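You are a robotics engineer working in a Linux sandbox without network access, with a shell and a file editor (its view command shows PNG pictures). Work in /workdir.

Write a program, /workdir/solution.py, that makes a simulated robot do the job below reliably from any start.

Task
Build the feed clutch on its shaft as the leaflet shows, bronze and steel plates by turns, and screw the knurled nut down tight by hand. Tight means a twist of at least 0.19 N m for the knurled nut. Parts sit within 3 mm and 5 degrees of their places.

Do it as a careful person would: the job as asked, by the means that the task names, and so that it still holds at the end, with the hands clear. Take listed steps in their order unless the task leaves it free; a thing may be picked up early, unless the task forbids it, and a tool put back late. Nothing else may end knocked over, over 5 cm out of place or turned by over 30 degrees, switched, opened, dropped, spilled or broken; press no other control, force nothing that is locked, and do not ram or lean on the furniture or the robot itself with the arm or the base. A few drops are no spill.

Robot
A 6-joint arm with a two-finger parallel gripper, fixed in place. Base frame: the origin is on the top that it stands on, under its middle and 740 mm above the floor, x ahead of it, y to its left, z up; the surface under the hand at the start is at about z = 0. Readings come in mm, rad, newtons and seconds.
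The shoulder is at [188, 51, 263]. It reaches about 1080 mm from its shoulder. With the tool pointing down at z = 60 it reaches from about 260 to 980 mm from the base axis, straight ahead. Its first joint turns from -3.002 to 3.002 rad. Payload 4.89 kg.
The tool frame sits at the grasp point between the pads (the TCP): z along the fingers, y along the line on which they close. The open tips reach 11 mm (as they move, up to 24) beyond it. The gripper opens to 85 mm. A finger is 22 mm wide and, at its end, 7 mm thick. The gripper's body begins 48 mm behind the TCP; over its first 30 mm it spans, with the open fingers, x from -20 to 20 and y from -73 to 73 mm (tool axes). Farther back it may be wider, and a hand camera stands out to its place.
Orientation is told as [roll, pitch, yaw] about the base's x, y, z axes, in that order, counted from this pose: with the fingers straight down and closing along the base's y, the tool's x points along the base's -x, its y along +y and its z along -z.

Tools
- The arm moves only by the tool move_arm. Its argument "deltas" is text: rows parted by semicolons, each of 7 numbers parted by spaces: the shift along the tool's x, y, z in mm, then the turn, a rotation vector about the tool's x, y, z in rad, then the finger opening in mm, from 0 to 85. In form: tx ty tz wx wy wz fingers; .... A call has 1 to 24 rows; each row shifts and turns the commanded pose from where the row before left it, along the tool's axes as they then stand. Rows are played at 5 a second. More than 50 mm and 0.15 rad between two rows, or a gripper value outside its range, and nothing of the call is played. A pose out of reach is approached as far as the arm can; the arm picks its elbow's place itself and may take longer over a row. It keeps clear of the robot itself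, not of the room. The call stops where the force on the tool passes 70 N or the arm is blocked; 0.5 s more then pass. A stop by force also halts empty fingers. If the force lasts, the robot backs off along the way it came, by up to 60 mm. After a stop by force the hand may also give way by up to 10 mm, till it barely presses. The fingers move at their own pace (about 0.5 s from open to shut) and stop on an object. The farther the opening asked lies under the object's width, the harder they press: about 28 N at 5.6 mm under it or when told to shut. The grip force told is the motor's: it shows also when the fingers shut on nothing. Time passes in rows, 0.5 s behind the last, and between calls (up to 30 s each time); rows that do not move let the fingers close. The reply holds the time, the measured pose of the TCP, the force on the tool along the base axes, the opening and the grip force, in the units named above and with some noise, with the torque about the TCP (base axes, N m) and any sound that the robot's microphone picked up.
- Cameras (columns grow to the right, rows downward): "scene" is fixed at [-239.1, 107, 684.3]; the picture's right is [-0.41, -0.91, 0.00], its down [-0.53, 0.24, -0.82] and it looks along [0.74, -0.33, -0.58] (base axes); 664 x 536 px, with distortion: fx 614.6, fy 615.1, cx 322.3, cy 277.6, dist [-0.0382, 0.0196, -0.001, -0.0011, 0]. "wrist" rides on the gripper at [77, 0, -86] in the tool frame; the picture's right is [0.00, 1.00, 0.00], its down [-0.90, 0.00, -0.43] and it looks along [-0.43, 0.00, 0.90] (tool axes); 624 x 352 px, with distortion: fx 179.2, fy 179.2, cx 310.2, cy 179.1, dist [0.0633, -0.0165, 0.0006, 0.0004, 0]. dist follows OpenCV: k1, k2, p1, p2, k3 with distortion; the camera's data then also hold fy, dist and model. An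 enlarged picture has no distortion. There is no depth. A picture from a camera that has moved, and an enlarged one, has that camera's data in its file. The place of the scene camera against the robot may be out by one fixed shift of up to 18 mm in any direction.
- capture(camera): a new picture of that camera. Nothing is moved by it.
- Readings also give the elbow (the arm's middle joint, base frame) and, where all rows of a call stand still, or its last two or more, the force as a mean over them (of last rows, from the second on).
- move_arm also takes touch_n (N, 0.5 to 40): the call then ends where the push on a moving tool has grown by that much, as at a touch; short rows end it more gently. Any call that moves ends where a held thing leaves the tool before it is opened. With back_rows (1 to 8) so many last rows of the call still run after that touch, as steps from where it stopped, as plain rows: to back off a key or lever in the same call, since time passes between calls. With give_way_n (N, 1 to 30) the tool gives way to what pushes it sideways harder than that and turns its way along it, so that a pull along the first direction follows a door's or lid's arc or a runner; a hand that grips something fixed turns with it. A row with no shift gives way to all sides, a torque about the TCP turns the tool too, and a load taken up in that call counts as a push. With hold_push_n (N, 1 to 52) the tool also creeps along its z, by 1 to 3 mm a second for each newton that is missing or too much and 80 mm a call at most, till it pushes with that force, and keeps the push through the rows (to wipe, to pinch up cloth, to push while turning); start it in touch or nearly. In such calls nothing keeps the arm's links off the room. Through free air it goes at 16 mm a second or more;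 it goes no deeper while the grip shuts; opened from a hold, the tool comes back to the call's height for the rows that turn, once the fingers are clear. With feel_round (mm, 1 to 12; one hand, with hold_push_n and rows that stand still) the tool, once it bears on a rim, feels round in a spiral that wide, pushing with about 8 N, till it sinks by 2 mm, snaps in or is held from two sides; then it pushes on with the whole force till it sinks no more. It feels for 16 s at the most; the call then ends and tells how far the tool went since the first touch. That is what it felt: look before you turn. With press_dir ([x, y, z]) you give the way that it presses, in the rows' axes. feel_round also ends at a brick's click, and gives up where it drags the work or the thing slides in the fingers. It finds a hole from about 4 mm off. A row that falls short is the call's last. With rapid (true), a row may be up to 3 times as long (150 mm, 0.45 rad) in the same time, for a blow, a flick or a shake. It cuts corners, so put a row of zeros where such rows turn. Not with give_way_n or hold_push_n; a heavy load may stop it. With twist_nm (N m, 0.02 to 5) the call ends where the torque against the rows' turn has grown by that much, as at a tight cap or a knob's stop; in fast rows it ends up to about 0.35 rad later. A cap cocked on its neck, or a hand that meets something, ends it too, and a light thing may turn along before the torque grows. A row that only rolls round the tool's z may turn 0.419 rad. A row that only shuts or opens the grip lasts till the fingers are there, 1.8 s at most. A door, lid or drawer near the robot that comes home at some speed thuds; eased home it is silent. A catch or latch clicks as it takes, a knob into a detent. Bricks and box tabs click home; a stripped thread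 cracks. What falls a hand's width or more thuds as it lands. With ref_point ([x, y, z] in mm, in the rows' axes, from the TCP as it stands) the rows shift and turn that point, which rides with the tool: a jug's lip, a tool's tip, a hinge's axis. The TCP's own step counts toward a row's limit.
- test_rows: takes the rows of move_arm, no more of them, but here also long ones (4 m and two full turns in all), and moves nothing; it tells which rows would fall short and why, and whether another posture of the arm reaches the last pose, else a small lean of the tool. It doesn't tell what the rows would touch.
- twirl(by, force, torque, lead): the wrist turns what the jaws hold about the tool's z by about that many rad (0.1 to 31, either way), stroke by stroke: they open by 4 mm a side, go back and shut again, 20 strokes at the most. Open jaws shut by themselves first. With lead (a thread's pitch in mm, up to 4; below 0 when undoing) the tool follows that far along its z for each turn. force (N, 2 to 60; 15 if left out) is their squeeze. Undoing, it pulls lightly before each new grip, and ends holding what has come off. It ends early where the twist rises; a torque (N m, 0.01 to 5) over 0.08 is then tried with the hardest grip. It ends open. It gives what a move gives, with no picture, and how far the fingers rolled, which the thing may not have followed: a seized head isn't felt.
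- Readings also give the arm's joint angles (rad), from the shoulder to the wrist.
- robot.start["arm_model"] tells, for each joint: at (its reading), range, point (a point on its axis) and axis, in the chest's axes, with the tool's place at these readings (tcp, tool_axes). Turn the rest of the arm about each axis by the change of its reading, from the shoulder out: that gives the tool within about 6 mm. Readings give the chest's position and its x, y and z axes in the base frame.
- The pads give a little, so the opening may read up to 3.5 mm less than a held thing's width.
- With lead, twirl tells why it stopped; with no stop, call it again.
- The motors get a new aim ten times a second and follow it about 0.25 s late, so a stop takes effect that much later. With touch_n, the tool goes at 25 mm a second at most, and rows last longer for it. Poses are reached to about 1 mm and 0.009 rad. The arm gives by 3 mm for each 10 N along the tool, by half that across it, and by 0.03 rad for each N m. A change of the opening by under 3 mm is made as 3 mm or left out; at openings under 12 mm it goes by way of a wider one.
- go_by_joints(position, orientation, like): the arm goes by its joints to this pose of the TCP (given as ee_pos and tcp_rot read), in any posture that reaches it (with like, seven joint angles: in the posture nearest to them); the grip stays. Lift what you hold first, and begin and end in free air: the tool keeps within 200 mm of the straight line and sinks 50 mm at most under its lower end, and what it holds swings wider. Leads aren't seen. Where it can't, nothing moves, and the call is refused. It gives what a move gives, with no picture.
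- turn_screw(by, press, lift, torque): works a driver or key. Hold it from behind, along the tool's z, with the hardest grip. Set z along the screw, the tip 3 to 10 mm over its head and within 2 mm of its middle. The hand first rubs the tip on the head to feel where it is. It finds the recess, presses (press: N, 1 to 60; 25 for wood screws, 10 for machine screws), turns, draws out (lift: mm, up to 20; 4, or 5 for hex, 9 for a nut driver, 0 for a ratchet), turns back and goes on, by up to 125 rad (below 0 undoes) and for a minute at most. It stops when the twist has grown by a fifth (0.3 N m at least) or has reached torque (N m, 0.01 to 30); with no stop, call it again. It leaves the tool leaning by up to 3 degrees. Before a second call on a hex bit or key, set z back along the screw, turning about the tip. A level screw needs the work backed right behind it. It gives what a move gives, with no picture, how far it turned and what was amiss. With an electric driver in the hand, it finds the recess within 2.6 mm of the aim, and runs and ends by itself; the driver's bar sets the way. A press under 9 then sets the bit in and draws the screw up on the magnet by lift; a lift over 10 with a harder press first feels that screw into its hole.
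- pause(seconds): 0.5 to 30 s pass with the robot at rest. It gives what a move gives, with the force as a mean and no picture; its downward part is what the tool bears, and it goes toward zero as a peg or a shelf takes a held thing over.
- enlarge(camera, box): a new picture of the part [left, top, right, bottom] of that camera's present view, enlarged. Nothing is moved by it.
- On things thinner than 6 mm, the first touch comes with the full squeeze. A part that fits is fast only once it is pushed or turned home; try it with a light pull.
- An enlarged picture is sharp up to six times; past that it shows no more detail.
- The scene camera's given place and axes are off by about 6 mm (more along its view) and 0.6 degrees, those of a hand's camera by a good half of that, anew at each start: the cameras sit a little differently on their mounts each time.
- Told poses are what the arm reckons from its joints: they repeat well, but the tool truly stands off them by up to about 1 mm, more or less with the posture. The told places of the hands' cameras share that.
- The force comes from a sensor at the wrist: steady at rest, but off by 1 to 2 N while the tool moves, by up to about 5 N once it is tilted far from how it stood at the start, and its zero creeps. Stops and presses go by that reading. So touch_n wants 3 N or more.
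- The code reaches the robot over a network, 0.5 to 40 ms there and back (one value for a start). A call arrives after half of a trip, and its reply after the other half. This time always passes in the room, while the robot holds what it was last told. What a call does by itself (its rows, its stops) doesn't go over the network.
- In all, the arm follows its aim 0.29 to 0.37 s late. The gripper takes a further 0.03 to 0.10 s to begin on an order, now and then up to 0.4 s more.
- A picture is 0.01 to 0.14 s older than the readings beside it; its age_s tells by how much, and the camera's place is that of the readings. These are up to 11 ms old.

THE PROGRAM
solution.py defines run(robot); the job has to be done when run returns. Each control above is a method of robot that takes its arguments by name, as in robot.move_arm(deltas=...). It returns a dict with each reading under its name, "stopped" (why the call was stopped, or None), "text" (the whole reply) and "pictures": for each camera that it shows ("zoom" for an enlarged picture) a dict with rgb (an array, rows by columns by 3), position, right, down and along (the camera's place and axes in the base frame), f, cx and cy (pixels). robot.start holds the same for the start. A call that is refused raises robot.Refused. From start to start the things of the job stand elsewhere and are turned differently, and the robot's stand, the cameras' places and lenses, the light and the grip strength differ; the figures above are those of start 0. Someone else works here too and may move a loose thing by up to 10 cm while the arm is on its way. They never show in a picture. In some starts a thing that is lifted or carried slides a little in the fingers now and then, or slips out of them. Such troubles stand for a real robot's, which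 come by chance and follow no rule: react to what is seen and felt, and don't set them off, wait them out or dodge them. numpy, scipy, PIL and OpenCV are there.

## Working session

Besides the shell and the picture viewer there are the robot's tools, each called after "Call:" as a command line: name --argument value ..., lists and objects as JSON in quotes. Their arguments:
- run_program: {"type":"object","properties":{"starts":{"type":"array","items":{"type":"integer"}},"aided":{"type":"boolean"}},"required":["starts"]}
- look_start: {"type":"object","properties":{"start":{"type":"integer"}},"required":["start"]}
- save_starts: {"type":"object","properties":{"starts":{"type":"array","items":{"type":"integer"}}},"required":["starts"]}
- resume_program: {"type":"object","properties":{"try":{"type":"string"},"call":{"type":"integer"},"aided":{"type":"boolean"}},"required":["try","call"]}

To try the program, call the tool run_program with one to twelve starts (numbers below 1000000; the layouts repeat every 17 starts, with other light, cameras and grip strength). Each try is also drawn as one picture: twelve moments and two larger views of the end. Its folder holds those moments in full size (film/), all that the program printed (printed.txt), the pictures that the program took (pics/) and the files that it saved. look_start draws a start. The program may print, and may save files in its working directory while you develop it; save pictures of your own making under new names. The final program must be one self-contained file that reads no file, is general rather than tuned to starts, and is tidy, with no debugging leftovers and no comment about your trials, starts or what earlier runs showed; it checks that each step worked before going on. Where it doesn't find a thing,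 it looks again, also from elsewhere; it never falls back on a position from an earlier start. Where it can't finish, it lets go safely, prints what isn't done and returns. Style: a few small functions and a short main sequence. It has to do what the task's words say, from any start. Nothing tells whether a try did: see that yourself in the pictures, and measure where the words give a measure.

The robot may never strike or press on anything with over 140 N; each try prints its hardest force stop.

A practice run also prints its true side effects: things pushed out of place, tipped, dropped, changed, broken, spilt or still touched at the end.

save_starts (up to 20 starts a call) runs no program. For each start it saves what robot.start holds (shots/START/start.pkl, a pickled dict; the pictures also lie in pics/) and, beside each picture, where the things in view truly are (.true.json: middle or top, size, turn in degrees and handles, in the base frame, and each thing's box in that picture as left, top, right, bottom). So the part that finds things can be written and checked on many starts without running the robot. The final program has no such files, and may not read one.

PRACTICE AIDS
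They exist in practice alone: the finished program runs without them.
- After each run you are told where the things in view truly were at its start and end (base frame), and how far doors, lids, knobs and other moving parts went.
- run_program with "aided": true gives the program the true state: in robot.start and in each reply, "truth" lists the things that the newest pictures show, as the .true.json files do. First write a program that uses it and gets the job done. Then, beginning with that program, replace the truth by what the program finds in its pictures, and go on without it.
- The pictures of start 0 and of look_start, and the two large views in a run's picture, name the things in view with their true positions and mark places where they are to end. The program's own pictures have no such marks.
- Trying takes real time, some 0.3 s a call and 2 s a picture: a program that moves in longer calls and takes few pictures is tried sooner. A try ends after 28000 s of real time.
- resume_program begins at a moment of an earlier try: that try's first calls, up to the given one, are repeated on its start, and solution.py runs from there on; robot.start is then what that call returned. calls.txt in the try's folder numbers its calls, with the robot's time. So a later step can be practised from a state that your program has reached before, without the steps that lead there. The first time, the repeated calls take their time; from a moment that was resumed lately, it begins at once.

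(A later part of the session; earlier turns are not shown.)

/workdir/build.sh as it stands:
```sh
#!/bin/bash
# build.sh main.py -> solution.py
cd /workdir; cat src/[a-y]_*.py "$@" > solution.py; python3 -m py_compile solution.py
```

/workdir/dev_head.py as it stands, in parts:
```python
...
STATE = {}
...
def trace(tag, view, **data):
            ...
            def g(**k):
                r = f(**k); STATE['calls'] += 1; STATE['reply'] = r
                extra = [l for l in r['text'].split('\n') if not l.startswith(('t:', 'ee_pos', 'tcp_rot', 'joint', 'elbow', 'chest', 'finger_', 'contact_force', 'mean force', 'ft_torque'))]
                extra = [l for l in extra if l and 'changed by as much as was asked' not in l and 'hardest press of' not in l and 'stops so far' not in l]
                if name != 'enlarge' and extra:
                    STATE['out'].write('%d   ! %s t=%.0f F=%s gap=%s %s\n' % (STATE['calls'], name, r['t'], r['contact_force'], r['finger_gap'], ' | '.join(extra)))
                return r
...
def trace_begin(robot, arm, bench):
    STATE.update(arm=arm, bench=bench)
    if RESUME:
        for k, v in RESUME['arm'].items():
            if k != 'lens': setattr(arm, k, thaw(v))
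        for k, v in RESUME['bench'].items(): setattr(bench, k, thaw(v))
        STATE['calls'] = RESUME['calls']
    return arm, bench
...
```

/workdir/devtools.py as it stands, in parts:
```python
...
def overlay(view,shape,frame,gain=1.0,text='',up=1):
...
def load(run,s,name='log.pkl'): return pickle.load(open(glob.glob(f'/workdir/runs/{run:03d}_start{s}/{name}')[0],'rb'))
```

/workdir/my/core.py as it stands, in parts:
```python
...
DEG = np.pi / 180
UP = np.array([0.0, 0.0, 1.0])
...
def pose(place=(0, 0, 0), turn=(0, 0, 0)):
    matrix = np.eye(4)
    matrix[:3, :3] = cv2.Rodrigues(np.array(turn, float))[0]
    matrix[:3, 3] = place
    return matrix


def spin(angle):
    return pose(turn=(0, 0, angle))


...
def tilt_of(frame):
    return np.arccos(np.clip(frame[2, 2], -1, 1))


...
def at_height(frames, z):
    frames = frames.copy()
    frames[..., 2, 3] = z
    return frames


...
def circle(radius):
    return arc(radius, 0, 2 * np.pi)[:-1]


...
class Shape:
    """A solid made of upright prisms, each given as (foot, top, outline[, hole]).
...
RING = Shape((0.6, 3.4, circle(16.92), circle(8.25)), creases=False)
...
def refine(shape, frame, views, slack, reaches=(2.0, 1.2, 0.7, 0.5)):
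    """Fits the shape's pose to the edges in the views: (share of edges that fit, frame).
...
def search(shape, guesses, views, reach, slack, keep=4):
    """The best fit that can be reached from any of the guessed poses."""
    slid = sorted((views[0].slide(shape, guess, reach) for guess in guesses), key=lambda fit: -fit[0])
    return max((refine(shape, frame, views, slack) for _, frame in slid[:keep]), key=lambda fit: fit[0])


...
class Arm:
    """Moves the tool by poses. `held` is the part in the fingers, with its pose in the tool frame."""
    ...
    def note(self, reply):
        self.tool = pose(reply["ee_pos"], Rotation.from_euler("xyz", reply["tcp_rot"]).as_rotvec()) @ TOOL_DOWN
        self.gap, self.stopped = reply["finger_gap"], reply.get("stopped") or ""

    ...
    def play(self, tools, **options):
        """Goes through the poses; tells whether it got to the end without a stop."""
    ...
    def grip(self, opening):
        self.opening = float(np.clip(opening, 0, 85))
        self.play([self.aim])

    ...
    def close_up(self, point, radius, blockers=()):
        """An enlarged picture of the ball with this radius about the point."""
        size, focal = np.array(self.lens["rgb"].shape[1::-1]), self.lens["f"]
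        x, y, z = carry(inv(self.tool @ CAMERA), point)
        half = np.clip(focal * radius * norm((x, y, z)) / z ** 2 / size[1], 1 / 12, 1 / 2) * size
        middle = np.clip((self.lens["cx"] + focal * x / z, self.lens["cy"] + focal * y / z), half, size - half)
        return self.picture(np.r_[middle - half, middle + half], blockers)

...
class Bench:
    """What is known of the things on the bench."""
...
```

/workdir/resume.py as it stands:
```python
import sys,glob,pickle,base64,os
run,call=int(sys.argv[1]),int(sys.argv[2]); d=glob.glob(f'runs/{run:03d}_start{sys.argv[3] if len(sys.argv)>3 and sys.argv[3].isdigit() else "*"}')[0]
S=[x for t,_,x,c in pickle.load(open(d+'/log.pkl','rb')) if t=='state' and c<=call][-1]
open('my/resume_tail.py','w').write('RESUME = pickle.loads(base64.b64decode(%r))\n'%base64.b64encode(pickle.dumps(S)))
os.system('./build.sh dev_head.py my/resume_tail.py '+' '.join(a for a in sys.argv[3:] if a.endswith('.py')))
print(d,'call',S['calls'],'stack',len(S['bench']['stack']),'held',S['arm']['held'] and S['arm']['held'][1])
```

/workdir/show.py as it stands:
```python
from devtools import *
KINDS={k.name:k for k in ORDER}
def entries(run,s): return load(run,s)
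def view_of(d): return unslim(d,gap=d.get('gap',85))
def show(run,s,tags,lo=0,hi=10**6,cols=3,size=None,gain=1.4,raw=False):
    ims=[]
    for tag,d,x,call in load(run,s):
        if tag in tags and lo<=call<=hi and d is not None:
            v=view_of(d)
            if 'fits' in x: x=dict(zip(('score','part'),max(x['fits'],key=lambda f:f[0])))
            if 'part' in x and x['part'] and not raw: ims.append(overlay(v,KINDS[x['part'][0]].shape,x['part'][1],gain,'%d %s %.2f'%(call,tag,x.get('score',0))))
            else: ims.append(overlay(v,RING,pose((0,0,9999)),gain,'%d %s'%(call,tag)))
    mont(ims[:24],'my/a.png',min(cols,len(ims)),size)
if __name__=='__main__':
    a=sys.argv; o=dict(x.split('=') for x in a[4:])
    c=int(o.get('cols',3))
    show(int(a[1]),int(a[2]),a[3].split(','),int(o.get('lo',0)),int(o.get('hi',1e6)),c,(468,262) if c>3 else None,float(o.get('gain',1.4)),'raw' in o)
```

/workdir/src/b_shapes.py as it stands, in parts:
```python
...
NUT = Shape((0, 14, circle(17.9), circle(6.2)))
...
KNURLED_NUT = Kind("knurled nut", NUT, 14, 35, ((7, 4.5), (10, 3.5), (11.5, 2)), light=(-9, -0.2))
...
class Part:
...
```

```bash
cd /workdir && cat > t24.py <<'E'
from show import *
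import t20
V=[]
for run,s in [(23,7),(22,7)]:
  for tag,d,x,c in load(run,s):
    if 'fits' in x: x=dict(zip(('score','part'),max(x['fits'],key=lambda f:f[0])))
    if tag in('near','held','far','seated','fit') and x['score']>.3 and x['part'][0]=='knurled nut': V.append((tag,view_of(d),x['part'][1]))
print(len(V))
for cre in (True,False):
 for b in (0,.5,.8,1.0,1.3):
  for R in (17.7,17.9,18.1):
    for r in (6.0,6.3):
      sh=Shape((b,14-b,circle(R),circle(r)),creases=cre)
      F=[refine(sh,f,[v],(4,4,9,*[.2 if t in('held','seated') else 1e-4]*2,.2)) for t,v,f in V]
      m=np.mean([a for a,_ in F])
      if m>.66: print(cre,b,R,r,'%.3f'%m,[(t,round(float(g[2,3]),1),round(tilt_of(g)/DEG,1)) for (t,_,_),(a,g) in zip(V,F)])
E
python3 t24.py | sed 's/np.float64//g'; python3 - <<'E'
import sys; sys.argv=['x']
sys.path.insert(0,'/workdir')
import os; os.chdir('/workdir')
from show import *
ims=[overlay(view_of(d),RING,pose((0,0,9999)),2.5,'',2)[:, 300:950] for t,d,x,c in load(23,7) if c in(402,408,414) and d]
cv2.imwrite('my/a.png',np.hstack(ims))
E
```

```text
10
True 0.5 18.1 6.3 0.666 [('fit', 0.3, (0.0)), ('far', -1.2, (0.0)), ('near', -1.9, (0.0)), ('held', 145.0, (3.8)), ('seated', 131.3, (4.7)), ('fit', -0.6, (0.0)), ('fit', 0.1, (0.0)), ('fit', 0.1, (0.0)), ('fit', 0.1, (0.0)), ('fit', -0.3, (0.0))]
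True 0.8 17.7 6.0 0.663 [('fit', 3.9, (0.0)), ('far', 4.1, (0.0)), ('near', -3.3, (0.0)), ('held', 147.3, (4.4)), ('seated', 134.8, (4.9)), ('fit', 3.3, (0.0)), ('fit', 3.7, (0.0)), ('fit', 2.4, (0.0)), ('fit', 3.0, (0.0)), ('fit', 2.8, (0.0))]
True 0.8 17.7 6.3 0.667 [('fit', 3.7, (0.0)), ('far', 4.1, (0.0)), ('near', 1.8, (0.0)), ('held', 147.7, (4.1)), ('seated', 134.6, (5.2)), ('fit', 3.0, (0.0)), ('fit', 3.7, (0.0)), ('fit', 2.3, (0.0)), ('fit', 3.1, (0.0)), ('fit', 2.6, (0.0))]
True 0.8 17.9 6.0 0.697 [('fit', 0.6, (0.0)), ('far', 1.8, (0.0)), ('near', 0.3, (0.0)), ('held', 146.3, (4.4)), ('seated', 134.0, (5.1)), ('fit', 1.1, (0.0)), ('fit', 0.5, (0.0)), ('fit', 2.8, (0.0)), ('fit', 1.9, (0.0)), ('fit', 0.1, (0.0))]
True 0.8 17.9 6.3 0.700 [('fit', 0.3, (0.0)), ('far', 1.7, (0.0)), ('near', 0.3, (0.0)), ('held', 146.9, (4.4)), ('seated', 133.4, (5.7)), ('fit', 1.2, (0.0)), ('fit', 0.6, (0.0)), ('fit', 0.2, (0.0)), ('fit', 0.5, (0.0)), ('fit', 0.1, (0.0))]
True 0.8 18.1 6.0 0.699 [('fit', 0.7, (0.0)), ('far', -0.8, (0.0)), ('near', -1.2, (0.0)), ('held', 145.7, (4.7)), ('seated', 133.0, (5.2)), ('fit', -0.5, (0.0)), ('fit', -0.5, (0.0)), ('fit', 0.3, (0.0)), ('fit', 0.2, (0.0)), ('fit', 0.6, (0.0))]
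True 0.8 18.1 6.3 0.709 [('fit', -0.1, (0.0)), ('far', -0.8, (0.0)), ('near', -1.2, (0.0)), ('held', 146.2, (4.7)), ('seated', 132.6, (5.7)), ('fit', -0.5, (0.0)), ('fit', -1.2, (0.0)), ('fit', -0.0, (0.0)), ('fit', 0.0, (0.0)), ('fit', -0.3, (0.0))]
True 1.0 17.7 6.0 0.713 [('fit', 5.7, (0.0)), ('far', 4.7, (0.0)), ('near', 2.3, (0.0)), ('held', 147.9, (4.3)), ('seated', 135.0, (4.8)), ('fit', 5.3, (0.0)), ('fit', 5.8, (0.0)), ('fit', 4.5, (0.0)), ('fit', 5.1, (0.0)), ('fit', 5.1, (0.0))]
True 1.0 17.7 6.3 0.691 [('fit', 5.6, (0.0)), ('far', 4.5, (0.0)), ('near', 2.2, (0.0)), ('held', 147.2, (3.1)), ('seated', 135.0, (4.7)), ('fit', 4.8, (0.0)), ('fit', 5.7, (0.0)), ('fit', 4.0, (0.0)), ('fit', 4.9, (0.0)), ('fit', 3.9, (0.0))]
True 1.0 17.9 6.0 0.724 [('fit', 2.4, (0.0)), ('far', 2.2, (0.0)), ('near', 0.8, (0.0)), ('held', 146.8, (4.7)), ('seated', 134.1, (4.9)), ('fit', 2.4, (0.0)), ('fit', 2.5, (0.0)), ('fit', 2.2, (0.0)), ('fit', 2.1, (0.0)), ('fit', 2.1, (0.0))]
True 1.0 17.9 6.3 0.724 [('fit', 2.2, (0.0)), ('far', 2.1, (0.0)), ('near', 0.7, (0.0)), ('held', 147.0, (4.0)), ('seated', 133.8, (5.8)), ('fit', 1.9, (0.0)), ('fit', 2.3, (0.0)), ('fit', 1.5, (0.0)), ('fit', 1.6, (0.0)), ('fit', 1.4, (0.0))]
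True 1.0 18.1 6.0 0.732 [('fit', -0.6, (0.0)), ('far', -0.3, (0.0)), ('near', -0.7, (0.0)), ('held', 146.4, (5.6)), ('seated', 133.0, (4.9)), ('fit', -1.0, (0.0)), ('fit', -0.8, (0.0)), ('fit', -0.5, (0.0)), ('fit', -0.7, (0.0)), ('fit', -0.8, (0.0))]
True 1.0 18.1 6.3 0.778 [('fit', -1.0, (0.0)), ('far', -0.3, (0.0)), ('near', -0.7, (0.0)), ('held', 145.1, (0.1)), ('seated', 132.0, (0.3)), ('fit', -1.1, (0.0)), ('fit', -0.9, (0.0)), ('fit', -1.0, (0.0)), ('fit', -0.8, (0.0)), ('fit', -1.4, (0.0))]
True 1.3 17.7 6.0 0.717 [('fit', 8.4, (0.0)), ('far', 5.3, (0.0)), ('near', -2.8, (0.0)), ('held', 145.9, (2.6)), ('seated', 135.4, (5.0)), ('fit', 7.7, (0.0)), ('fit', 8.5, (0.0)), ('fit', 7.9, (0.0)), ('fit', 8.2, (0.0)), ('fit', 8.0, (0.0))]
True 1.3 17.7 6.3 0.717 [('fit', 7.7, (0.0)), ('far', 5.0, (0.0)), ('near', 2.9, (0.0)), ('held', 147.8, (3.9)), ('seated', 133.2, (2.9)), ('fit', 7.2, (0.0)), ('fit', 8.1, (0.0)), ('fit', 6.7, (0.0)), ('fit', 6.9, (0.0)), ('fit', 6.6, (0.0))]
True 1.3 17.9 6.0 0.758 [('fit', 4.8, (0.0)), ('far', 2.8, (0.0)), ('near', 1.5, (0.0)), ('held', 147.3, (0.5)), ('seated', 134.3, (4.9)), ('fit', 4.2, (0.0)), ('fit', 5.1, (0.0)), ('fit', 4.9, (0.0)), ('fit', 4.6, (0.0)), ('fit', 4.5, (0.0))]
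True 1.3 17.9 6.3 0.786 [('fit', 4.5, (0.0)), ('far', 2.8, (0.0)), ('near', 1.5, (0.0)), ('held', 147.2, (0.8)), ('seated', 134.3, (0.6)), ('fit', 3.8, (0.0)), ('fit', 4.7, (0.0)), ('fit', 3.9, (0.0)), ('fit', 4.2, (0.0)), ('fit', 3.6, (0.0))]
True 1.3 18.1 6.0 0.764 [('fit', 1.4, (0.0)), ('far', 0.5, (0.0)), ('near', -0.0, (0.0)), ('held', 146.3, (0.7)), ('seated', 133.2, (0.9)), ('fit', 0.6, (0.0)), ('fit', 1.4, (0.0)), ('fit', 1.0, (0.0)), ('fit', 1.2, (0.0)), ('fit', 1.0, (0.0))]
True 1.3 18.1 6.3 0.790 [('fit', 0.8, (0.0)), ('far', 0.4, (0.0)), ('near', 0.0, (0.0)), ('held', 146.4, (0.9)), ('seated', 133.2, (0.8)), ('fit', 0.4, (0.0)), ('fit', 1.2, (0.0)), ('fit', 0.8, (0.0)), ('fit', 0.7, (0.0)), ('fit', 0.5, (0.0))]
False 0.5 17.7 6.0 0.688 [('fit', 1.3, (0.0)), ('far', 3.0, (0.0)), ('near', 0.7, (0.0)), ('held', 144.5, (2.3)), ('seated', 133.0, (1.4)), ('fit', 0.8, (0.0)), ('fit', 0.2, (0.0)), ('fit', 0.5, (0.0)), ('fit', 0.3, (0.0)), ('fit', 0.4, (0.0))]
False 0.5 17.7 6.3 0.726 [('fit', 1.3, (0.0)), ('far', 2.9, (0.0)), ('near', 0.7, (0.0)), ('held', 144.9, (1.3)), ('seated', 132.8, (1.2)), ('fit', 0.7, (0.0)), ('fit', 0.5, (0.0)), ('fit', 0.5, (0.0)), ('fit', 0.4, (0.0)), ('fit', 0.4, (0.0))]
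False 0.5 17.9 6.0 0.685 [('fit', -1.9, (0.0)), ('far', 0.6, (0.0)), ('near', -0.8, (0.0)), ('held', 143.6, (2.3)), ('seated', 132.1, (1.7)), ('fit', -2.1, (0.0)), ('fit', -2.4, (0.0)), ('fit', -2.2, (0.0)), ('fit', -2.1, (0.0)), ('fit', -0.2, (0.0))]
False 0.5 17.9 6.3 0.731 [('fit', -1.8, (0.0)), ('far', 0.6, (0.0)), ('near', -0.7, (0.0)), ('held', 143.9, (1.3)), ('seated', 131.9, (1.1)), ('fit', -2.2, (0.0)), ('fit', -2.1, (0.0)), ('fit', -2.0, (0.0)), ('fit', -2.1, (0.0)), ('fit', -1.0, (0.0))]
False 0.5 18.1 6.3 0.696 [('fit', -1.3, (0.0)), ('far', -1.8, (0.0)), ('near', -2.2, (0.0)), ('held', 142.9, (1.3)), ('seated', 130.6, (1.1)), ('fit', -2.6, (0.0)), ('fit', -2.7, (0.0)), ('fit', -1.2, (0.0)), ('fit', -3.0, (0.0)), ('fit', -3.2, (0.0))]
False 0.8 17.7 6.0 0.735 [('fit', 3.8, (0.0)), ('far', 3.9, (0.0)), ('near', 1.6, (0.0)), ('held', 145.6, (1.8)), ('seated', 133.7, (0.5)), ('fit', 3.1, (0.0)), ('fit', 3.4, (0.0)), ('fit', 2.9, (0.0)), ('fit', 2.9, (0.0)), ('fit', 2.7, (0.0))]
False 0.8 17.7 6.3 0.767 [('fit', 3.9, (0.0)), ('far', 3.9, (0.0)), ('near', 1.6, (0.0)), ('held', 146.0, (0.7)), ('seated', 133.8, (0.8)), ('fit', 3.0, (0.0)), ('fit', 3.4, (0.0)), ('fit', 2.9, (0.0)), ('fit', 3.1, (0.0)), ('fit', 2.9, (0.0))]
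False 0.8 17.9 6.0 0.738 [('fit', 0.6, (0.0)), ('far', 1.5, (0.0)), ('near', 0.2, (0.0)), ('held', 144.5, (1.9)), ('seated', 132.6, (0.2)), ('fit', -0.1, (0.0)), ('fit', 0.4, (0.0)), ('fit', 0.1, (0.0)), ('fit', 0.0, (0.0)), ('fit', 0.3, (0.0))]
False 0.8 17.9 6.3 0.776 [('fit', 0.5, (0.0)), ('far', 1.5, (0.0)), ('near', 0.2, (0.0)), ('held', 145.0, (0.8)), ('seated', 132.6, (0.6)), ('fit', -0.0, (0.0)), ('fit', 0.3, (0.0)), ('fit', 0.4, (0.0)), ('fit', -0.1, (0.0)), ('fit', 1.4, (0.0))]
False 0.8 18.1 6.0 0.744 [('fit', -2.8, (0.0)), ('far', -1.0, (0.0)), ('near', -1.3, (0.0)), ('held', 143.7, (1.9)), ('seated', 131.3, (0.3)), ('fit', -2.9, (0.0)), ('fit', -2.7, (0.0)), ('fit', -2.8, (0.0)), ('fit', -2.9, (0.0)), ('fit', -2.3, (0.0))]
False 0.8 18.1 6.3 0.783 [('fit', -2.9, (0.0)), ('far', -0.9, (0.0)), ('near', -1.3, (0.0)), ('held', 144.1, (0.9)), ('seated', 131.4, (0.5)), ('fit', -3.1, (0.0)), ('fit', -2.7, (0.0)), ('fit', -2.7, (0.0)), ('fit', -3.1, (0.0)), ('fit', -2.2, (0.0))]
False 1.0 17.7 6.0 0.769 [('fit', 5.5, (0.0)), ('far', 4.5, (0.0)), ('near', 2.2, (0.0)), ('held', 146.3, (1.5)), ('seated', 134.2, (0.9)), ('fit', 4.9, (0.0)), ('fit', 5.6, (0.0)), ('fit', 4.6, (0.0)), ('fit', 5.0, (0.0)), ('fit', 4.7, (0.0))]
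False 1.0 17.7 6.3 0.787 [('fit', 5.6, (0.0)), ('far', 4.5, (0.0)), ('near', 2.2, (0.0)), ('held', 146.8, (0.3)), ('seated', 134.1, (0.8)), ('fit', 4.7, (0.0)), ('fit', 5.5, (0.0)), ('fit', 4.8, (0.0)), ('fit', 5.0, (0.0)), ('fit', 4.7, (0.0))]
False 1.0 17.9 6.0 0.775 [('fit', 2.0, (0.0)), ('far', 2.1, (0.0)), ('near', 0.8, (0.0)), ('held', 145.3, (1.5)), ('seated', 133.1, (0.3)), ('fit', 1.5, (0.0)), ('fit', 2.2, (0.0)), ('fit', 1.8, (0.0)), ('fit', 1.7, (0.0)), ('fit', 1.7, (0.0))]
False 1.0 17.9 6.3 0.799 [('fit', 2.0, (0.0)), ('far', 2.1, (0.0)), ('near', 0.8, (0.0)), ('held', 145.8, (0.5)), ('seated', 133.1, (0.6)), ('fit', 1.6, (0.0)), ('fit', 2.2, (0.0)), ('fit', 2.2, (0.0)), ('fit', 1.7, (0.0)), ('fit', 2.3, (0.0))]
False 1.0 18.1 6.0 0.776 [('fit', -1.2, (0.0)), ('far', -0.3, (0.0)), ('near', -0.7, (0.0)), ('held', 144.4, (1.6)), ('seated', 131.9, (0.2)), ('fit', -1.7, (0.0)), ('fit', -1.1, (0.0)), ('fit', -1.5, (0.0)), ('fit', -1.8, (0.0)), ('fit', -1.1, (0.0))]
False 1.0 18.1 6.3 0.805 [('fit', -1.3, (0.0)), ('far', -0.3, (0.0)), ('near', -0.7, (0.0)), ('held', 144.9, (0.5)), ('seated', 131.7, (0.6)), ('fit', -1.6, (0.0)), ('fit', -1.2, (0.0)), ('fit', -1.1, (0.0)), ('fit', -1.5, (0.0)), ('fit', -0.8, (0.0))]
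False 1.3 17.7 6.0 0.799 [('fit', 7.8, (0.0)), ('far', 5.5, (0.0)), ('near', 3.2, (0.0)), ('held', 147.4, (1.1)), ('seated', 135.0, (1.3)), ('fit', 7.3, (0.0)), ('fit', 8.2, (0.0)), ('fit', 7.5, (0.0)), ('fit', 7.7, (0.0)), ('fit', 7.5, (0.0))]
False 1.3 17.7 6.3 0.802 [('fit', 8.0, (0.0)), ('far', 5.3, (0.0)), ('near', 3.1, (0.0)), ('held', 147.9, (0.6)), ('seated', 134.8, (1.6)), ('fit', 7.5, (0.0)), ('fit', 8.1, (0.0)), ('fit', 7.4, (0.0)), ('fit', 7.7, (0.0)), ('fit', 7.2, (0.0))]
False 1.3 17.9 6.0 0.797 [('fit', 4.4, (0.0)), ('far', 3.1, (0.0)), ('near', 1.6, (0.0)), ('held', 146.4, (1.1)), ('seated', 133.7, (1.7)), ('fit', 4.0, (0.0)), ('fit', 4.8, (0.0)), ('fit', 4.3, (0.0)), ('fit', 4.1, (0.0)), ('fit', 4.0, (0.0))]
False 1.3 17.9 6.3 0.810 [('fit', 4.6, (0.0)), ('far', 3.0, (0.0)), ('near', 1.6, (0.0)), ('held', 147.0, (0.7)), ('seated', 133.7, (1.6)), ('fit', 4.1, (0.0)), ('fit', 4.7, (0.0)), ('fit', 4.3, (0.0)), ('fit', 4.2, (0.0)), ('fit', 4.1, (0.0))]
False 1.3 18.1 6.0 0.804 [('fit', 0.8, (0.0)), ('far', 0.7, (0.0)), ('near', 0.2, (0.0)), ('held', 145.4, (1.2)), ('seated', 132.5, (1.4)), ('fit', 0.5, (0.0)), ('fit', 1.1, (0.0)), ('fit', 0.6, (0.0)), ('fit', 0.8, (0.0)), ('fit', 0.6, (0.0))]
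False 1.3 18.1 6.3 0.818 [('fit', 0.8, (0.0)), ('far', 0.7, (0.0)), ('near', 0.2, (0.0)), ('held', 146.0, (0.5)), ('seated', 132.4, (1.6)), ('fit', 0.4, (0.0)), ('fit', 1.2, (0.0)), ('fit', 1.0, (0.0)), ('fit', 0.8, (0.0)), ('fit', 0.7, (0.0))]
```

View /workdir/my/a.png

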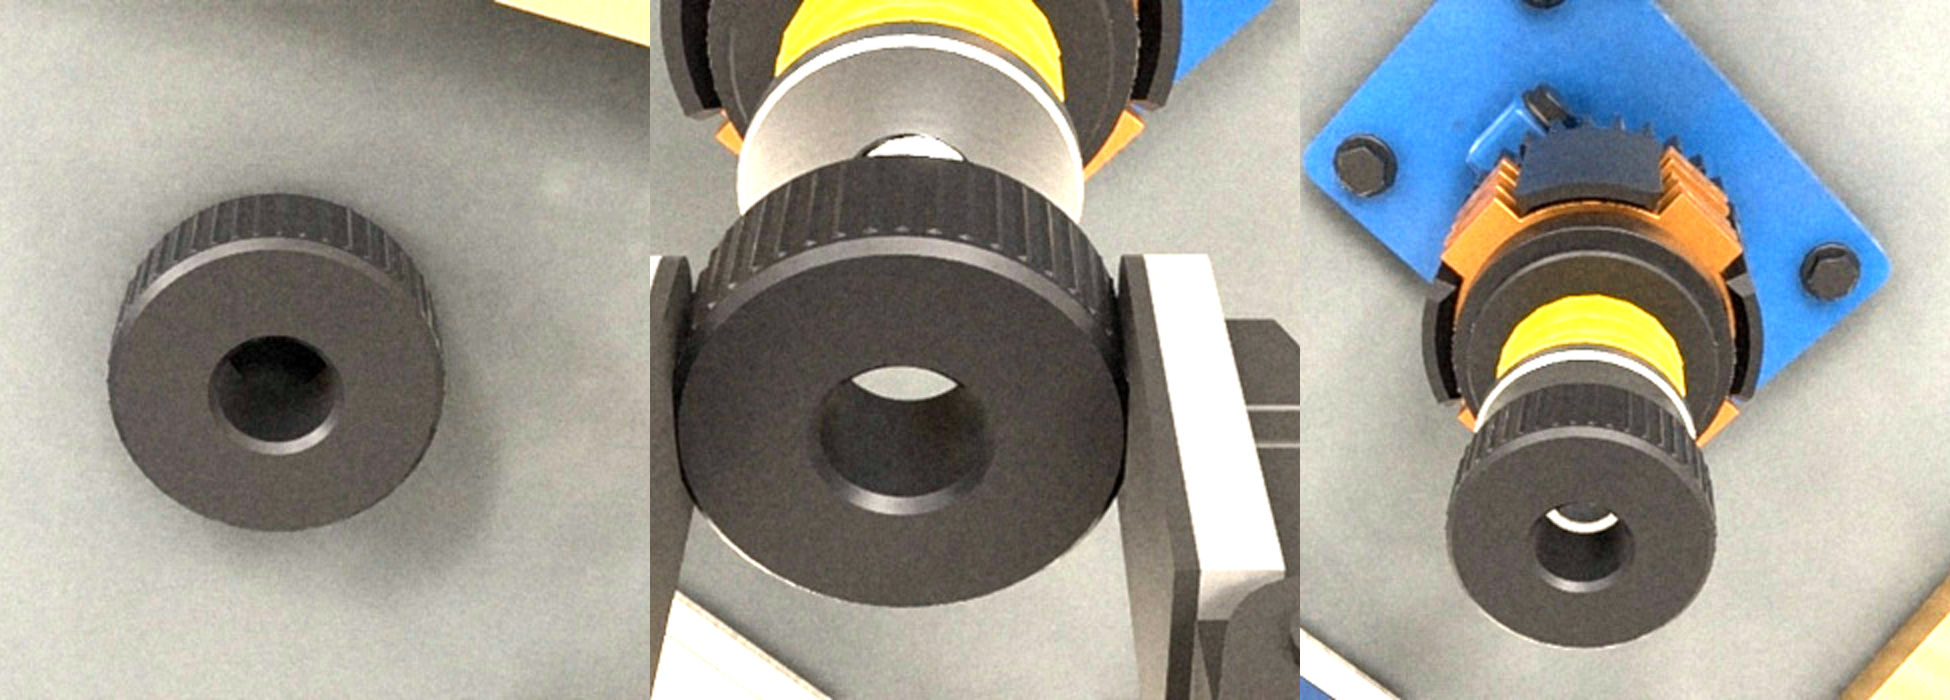

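```bash
cd /workdir && sed -i 's/^NUT = .*/NUT = Shape((1.1, 12.9, circle(18.05), circle(6.3)), creases=False)/' src/b_shapes.py && cat > m_x.py <<'E'

def experiment(robot):
    arm,bench=trace_begin(robot,Arm(robot),Bench())
    def say(r): print(STATE['calls'],'t',r['t'],r['ee_pos'],r['tcp_rot'],'F',r['contact_force'],'T',r['ft_torque'],'gap',r['finger_gap'],'j6',r['joint angles'][-1] if 'joint angles' in r else '', '|', r['stopped'],'|',' '.join(l for l in r['text'].split('\n') if not l.startswith(('t:','ee_pos','tcp_rot','joint','elbow','chest','finger_','contact_force','ft_torque'))))
    print(list(robot.start.keys()))
    say(robot.pause(seconds=0.5))
    arm.held=None
    for i in range(6):
        r=robot.twirl(by=12.0,force=15,torque=0.3,lead=1.75); say(r); arm.note(r); arm.aim=arm.tool
        place=bench.stand[:3,3]
        v=arm.close_up(place+135*UP,35)
        sc,f=search(NUT,[at_height(bench.stand,z) for z in range(118,136,2)],[v],2,(1,1,4,.1,.1,.1))
        trace('seated',v,score=sc,part=Part(KNURLED_NUT,f))
        print('   nut',round(sc,2),(f-bench.stand)[:3,3],tilt_of(f)/DEG)
        if r['stopped']: break
E
python3 resume.py 23 410 7 m_x.py
```

```text
runs/023_start7 call 410 stack 15 held knurled nut
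```

Call:
resume_program --try "023_start7" --call 410

```text
start 7: the program ran to its end; ended at 732 s after 9 calls; force stops 0; side effects: none; picture: runs/024_start7/film.png
truly, at the start (base frame, mm): thrust ring middle [964.0, -347.0, 26.0], turned -165.0 degrees; clutch drum middle [602.0, -199.0, 24.0], turned -38.0 degrees; splined hub middle [767.0, -401.0, 35.0], turned -131.0 degrees; lugged bronze plate middle [918.0, -173.0, 26.0], turned 179.0 degrees; splined steel plate middle [391.0, -266.0, 26.0], turned -165.0 degrees; lugged bronze plate middle [829.0, -196.0, 26.0], turned -173.0 degrees; splined steel plate middle [299.0, -263.0, 26.0], turned -131.0 degrees; lugged bronze plate middle [740.0, -220.0, 26.0], turned -165.0 degrees; splined steel plate middle [207.0, -259.0, 26.0], turned -97.0 degrees; lugged bronze plate middle [941.0, -260.0, 26.0], turned -157.0 degrees; splined steel plate middle [387.0, -356.0, 26.0], turned -63.0 degrees; lugged bronze plate middle [852.0, -283.0, 26.0], turned -149.0 degrees; pressure plate middle [286.0, -445.0, 21.0], turned -12.0 degrees; clutch spring middle [426.0, -174.0, 12.0], turned 58.0 degrees; spring collar middle [384.0, -446.0, 27.0], turned 178.0 degrees; knurled nut middle [324.0, -526.0, 7.0], turned 79.0 degrees
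truly, at the end (base frame, mm): clutch drum middle [570.0, -325.0, 62.0], turned -88.0 degrees; lugged bronze plate middle [570.0, -325.0, 79.0], turned -178.0 degrees; lugged bronze plate middle [570.0, -325.0, 54.0], turned -176.0 degrees; lugged bronze plate middle [569.0, -325.0, 73.0], turned -178.0 degrees; lugged bronze plate middle [570.0, -325.0, 60.0], turned -176.0 degrees; pressure plate middle [570.0, -325.0, 88.0], turned 5.0 degrees; clutch spring middle [570.0, -326.0, 106.0], turned 57.0 degrees; spring collar middle [570.0, -326.0, 120.0], turned -166.0 degrees; knurled nut middle [570.0, -325.0, 130.0], turned 116.0 degrees; leaflet middle [694.0, -580.0, 133.0], turned 180.0 degrees; parts board middle [296.0, -348.0, 14.0], turned 178.0 degrees; parts board middle [851.0, -279.0, 14.0], turned -165.0 degrees
['stopped', 'text', 't', 'ee_pos', 'tcp_rot', 'contact_force', 'ft_torque', 'finger_gap', 'finger_force', 'joint angles', 'elbow', "joints allow a turn about the tool's z of", 'chest position', 'chest axes', 'pictures', 'arm_model']
411 t 564.1 [568.3, -323.5, 158.7] [-0.012, -0.045, -0.782] F [2.8, -0.5, 1.4] T [0.01, -0.07, 0.02] gap 35.5 j6 -0.005 | None | mean force: [3.06, -0.43, 1.55]
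412 t 605.8 [569.2, -324.4, 155.8] [0.019, 0.014, 2.929] F [0.3, -0.1, -0.3] T [0.05, 0.02, 0.01] gap 53.3 j6 2.567 | None | mean force: [0.35, 0.11, -0.55] fingers rolled: 12.008 strokes: 5
   nut 0.73 [  0.18   0.39 129.88] 0.1828733516239574
414 t 656.4 [569.0, -325.0, 152.8] [0.018, -0.005, -2.798] F [0.6, 0.4, -0.6] T [-0.03, 0.08, 0.01] gap 52.2 j6 2.011 | None | mean force: [0.5, 0.09, -0.6] fingers rolled: 12.008 strokes: 5
   nut 0.72 [ -0.14   0.45 126.16] 0.16764627304139706
416 t 708.4 [569.6, -325.4, 150.0] [-0.002, -0.012, -2.228] F [0.3, 0.1, -0.6] T [0.0, 0.03, 0.0] gap 52.2 j6 1.443 | None | mean force: [0.48, 0.03, -0.62] fingers rolled: 12.008 strokes: 5
   nut 0.8 [ -0.14   0.42 123.24] 0.3685076214992273
418 t 731.9 [570.1, -325.2, 149.6] [-0.018, 0.0, -0.857] F [0.1, 0.3, -0.7] T [-0.01, 0.01, 0.01] gap 52.2 j6 0.073 | the twist at the wrist rose to the torque asked for | mean force: [0.12, 0.03, -0.58] fingers rolled: 1.431 strokes: 3 stopped: the twist at the wrist rose to the torque asked for
   nut 0.77 [ -0.69   0.43 123.12] 0.9642247781830839
```

```bash
cd /workdir && cat > m_x.py <<'E'

def experiment(robot):
    arm,bench=trace_begin(robot,Arm(robot),Bench())
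    def say(r): print('t',r['t'],r['ee_pos'],r['tcp_rot'],'F',r['contact_force'],'T',r['ft_torque'],'gap',r['finger_gap'],r['finger_force'], '|', r['stopped'])
    arm.held=None
    r=robot.pause(seconds=0.5); say(r); arm.note(r); arm.aim=arm.tool
    print(r["joints allow a turn about the tool's z of"])
    arm.grip(0); say(STATE['reply'])
    for i in range(8):
        arm.play([arm.aim@spin(0.025)]+[arm.aim@spin(0.025)]*2); say(STATE['reply'])
    arm.grip(55); say(STATE['reply'])
    for tq in (0.3,0.45):
        r=robot.twirl(by=3.0,force=15,torque=tq,lead=1.75); say(r); print(r['fingers rolled'],r['strokes'])
E
python3 resume.py 23 410 7 m_x.py
```

```text
runs/023_start7 call 410 stack 15 held knurled nut
```

Call:
resume_program --try "024_start7" --call 419

```text
start 7: the program ran to its end; ended at 733 s after 1 calls; force stops 0; side effects: none; picture: runs/025_start7/film.png
truly, at the start (base frame, mm): thrust ring middle [964.0, -347.0, 26.0], turned -165.0 degrees; clutch drum middle [602.0, -199.0, 24.0], turned -38.0 degrees; splined hub middle [767.0, -401.0, 35.0], turned -131.0 degrees; lugged bronze plate middle [918.0, -173.0, 26.0], turned 179.0 degrees; splined steel plate middle [391.0, -266.0, 26.0], turned -165.0 degrees; lugged bronze plate middle [829.0, -196.0, 26.0], turned -173.0 degrees; splined steel plate middle [299.0, -263.0, 26.0], turned -131.0 degrees; lugged bronze plate middle [740.0, -220.0, 26.0], turned -165.0 degrees; splined steel plate middle [207.0, -259.0, 26.0], turned -97.0 degrees; lugged bronze plate middle [941.0, -260.0, 26.0], turned -157.0 degrees; splined steel plate middle [387.0, -356.0, 26.0], turned -63.0 degrees; lugged bronze plate middle [852.0, -283.0, 26.0], turned -149.0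 degrees; pressure plate middle [286.0, -445.0, 21.0], turned -12.0 degrees; clutch spring middle [426.0, -174.0, 12.0], turned 58.0 degrees; spring collar middle [384.0, -446.0, 27.0], turned 178.0 degrees; knurled nut middle [324.0, -526.0, 7.0], turned 79.0 degrees
truly, at the end (base frame, mm): clutch drum middle [570.0, -325.0, 62.0], turned -88.0 degrees; lugged bronze plate middle [570.0, -325.0, 79.0], turned -178.0 degrees; lugged bronze plate middle [570.0, -325.0, 54.0], turned -176.0 degrees; lugged bronze plate middle [569.0, -325.0, 73.0], turned -178.0 degrees; lugged bronze plate middle [570.0, -325.0, 60.0], turned -176.0 degrees; pressure plate middle [570.0, -325.0, 88.0], turned 5.0 degrees; clutch spring middle [570.0, -326.0, 106.0], turned 57.0 degrees; spring collar middle [570.0, -326.0, 120.0], turned -166.0 degrees; knurled nut middle [570.0, -325.0, 130.0], turned 116.0 degrees; leaflet middle [694.0, -580.0, 133.0], turned 180.0 degrees; parts board middle [296.0, -348.0, 14.0], turned 178.0 degrees; parts board middle [851.0, -279.0, 14.0], turned -165.0 degrees
t 733.0 [570.0, -325.1, 149.6] [-0.017, 0.0, -0.857] F [-0.1, 0.0, -0.4] T [0.02, -0.02, 0.0] gap 52.2 0.0 | None
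Traceback (most recent call last):
  File "solution.py", line 1551, in run
    experiment(robot)
    ~~~~~~~~~~^^^^^^^
  File "solution.py", line 1563, in experiment
    print(r["joints allow a turn about the tool's z of"])
          ~^^^^^^^^^^^^^^^^^^^^^^^^^^^^^^^^^^^^^^^^^^^^^
KeyError: "joints allow a turn about the tool's z of"
```

```bash
cd /workdir && sed -i '/joints allow/d' m_x.py && python3 resume.py 23 410 7 m_x.py
```

```text
runs/023_start7 call 410 stack 15 held knurled nut
```

Call:
resume_program --try "024_start7" --call 419

```text
start 7: the program ran to its end; ended at 770 s after 13 calls; force stops 0; side effects: none; picture: runs/026_start7/film.png
truly, at the start (base frame, mm): thrust ring middle [964.0, -347.0, 26.0], turned -165.0 degrees; clutch drum middle [602.0, -199.0, 24.0], turned -38.0 degrees; splined hub middle [767.0, -401.0, 35.0], turned -131.0 degrees; lugged bronze plate middle [918.0, -173.0, 26.0], turned 179.0 degrees; splined steel plate middle [391.0, -266.0, 26.0], turned -165.0 degrees; lugged bronze plate middle [829.0, -196.0, 26.0], turned -173.0 degrees; splined steel plate middle [299.0, -263.0, 26.0], turned -131.0 degrees; lugged bronze plate middle [740.0, -220.0, 26.0], turned -165.0 degrees; splined steel plate middle [207.0, -259.0, 26.0], turned -97.0 degrees; lugged bronze plate middle [941.0, -260.0, 26.0], turned -157.0 degrees; splined steel plate middle [387.0, -356.0, 26.0], turned -63.0 degrees; lugged bronze plate middle [852.0, -283.0, 26.0], turned -149.0 degrees; pressure plate middle [286.0, -445.0, 21.0], turned -12.0 degrees; clutch spring middle [426.0, -174.0, 12.0], turned 58.0 degrees; spring collar middle [384.0, -446.0, 27.0], turned 178.0 degrees; knurled nut middle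 [324.0, -526.0, 7.0], turned 79.0 degrees
truly, at the end (base frame, mm): clutch drum middle [570.0, -325.0, 62.0], turned -88.0 degrees; lugged bronze plate middle [570.0, -325.0, 79.0], turned -178.0 degrees; lugged bronze plate middle [570.0, -325.0, 54.0], turned -176.0 degrees; lugged bronze plate middle [569.0, -325.0, 73.0], turned -178.0 degrees; lugged bronze plate middle [570.0, -325.0, 60.0], turned -176.0 degrees; pressure plate middle [570.0, -325.0, 88.0], turned 5.0 degrees; clutch spring middle [570.0, -326.0, 106.0], turned 57.0 degrees; spring collar middle [570.0, -326.0, 120.0], turned -166.0 degrees; knurled nut middle [570.0, -325.0, 130.0], turned 114.0 degrees; leaflet middle [694.0, -580.0, 133.0], turned 180.0 degrees; parts board middle [296.0, -348.0, 14.0], turned 178.0 degrees; parts board middle [851.0, -279.0, 14.0], turned -165.0 degrees
t 733.0 [569.9, -325.0, 149.6] [-0.018, 0.0, -0.857] F [0.3, 0.1, -0.7] T [0.01, 0.03, 0.0] gap 52.2 0.1 | None
t 734.2 [569.9, -325.0, 149.8] [-0.018, 0.0, -0.857] F [-0.2, -0.3, -0.3] T [0.02, 0.03, 0.01] gap 34.8 44.1 | None
t 735.4 [569.9, -325.0, 149.8] [-0.019, 0.0, -0.871] F [-0.4, -0.1, -0.3] T [0.0, 0.01, 0.34] gap 34.8 43.6 | None
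t 736.6 [570.0, -325.0, 149.8] [-0.019, 0.0, -0.895] F [-0.3, -0.7, -0.9] T [0.09, 0.0, 0.35] gap 34.8 44.1 | None
t 737.9 [570.0, -325.1, 149.8] [-0.018, 0.001, -0.915] F [0.1, -0.4, -0.8] T [0.06, 0.04, 0.64] gap 34.8 43.8 | None
t 739.1 [570.0, -325.0, 149.8] [-0.019, 0.0, -0.93] F [-0.2, -0.6, -0.7] T [0.14, -0.08, 0.74] gap 35.1 43.9 | None
t 740.3 [570.0, -325.1, 149.8] [-0.017, 0.0, -0.949] F [-0.5, -0.8, -0.9] T [0.06, -0.04, 0.82] gap 35.1 44.1 | None
t 741.5 [570.0, -325.1, 149.8] [-0.017, 0.002, -0.981] F [-0.1, -0.4, -0.8] T [0.03, 0.04, 0.84] gap 35.1 43.7 | None
t 742.7 [569.9, -325.0, 149.7] [-0.019, -0.002, -1.009] F [-0.5, -0.9, -0.4] T [0.12, 0.0, 0.64] gap 35.5 43.9 | None
t 744.0 [569.9, -325.1, 149.7] [-0.018, 0.0, -1.033] F [0.2, -1.0, -0.4] T [0.13, 0.06, 0.68] gap 35.5 43.8 | None
t 745.0 [569.9, -325.1, 149.7] [-0.017, 0.0, -1.051] F [0.5, 0.2, -1.1] T [-0.01, 0.05, 0.01] gap 54.8 0.0 | None
t 756.5 [569.8, -324.8, 150.1] [-0.017, -0.002, -1.072] F [0.4, 0.3, -0.4] T [-0.02, 0.04, 0.0] gap 54.0 0.0 | the twist at the wrist rose to the torque asked for
0.0 2
t 769.7 [570.0, -325.0, 150.5] [-0.012, -0.002, -1.424] F [0.6, 0.1, -0.7] T [0.01, 0.07, -0.01] gap 54.4 0.1 | the twist at the wrist rose to the torque asked for
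0.262 2
```

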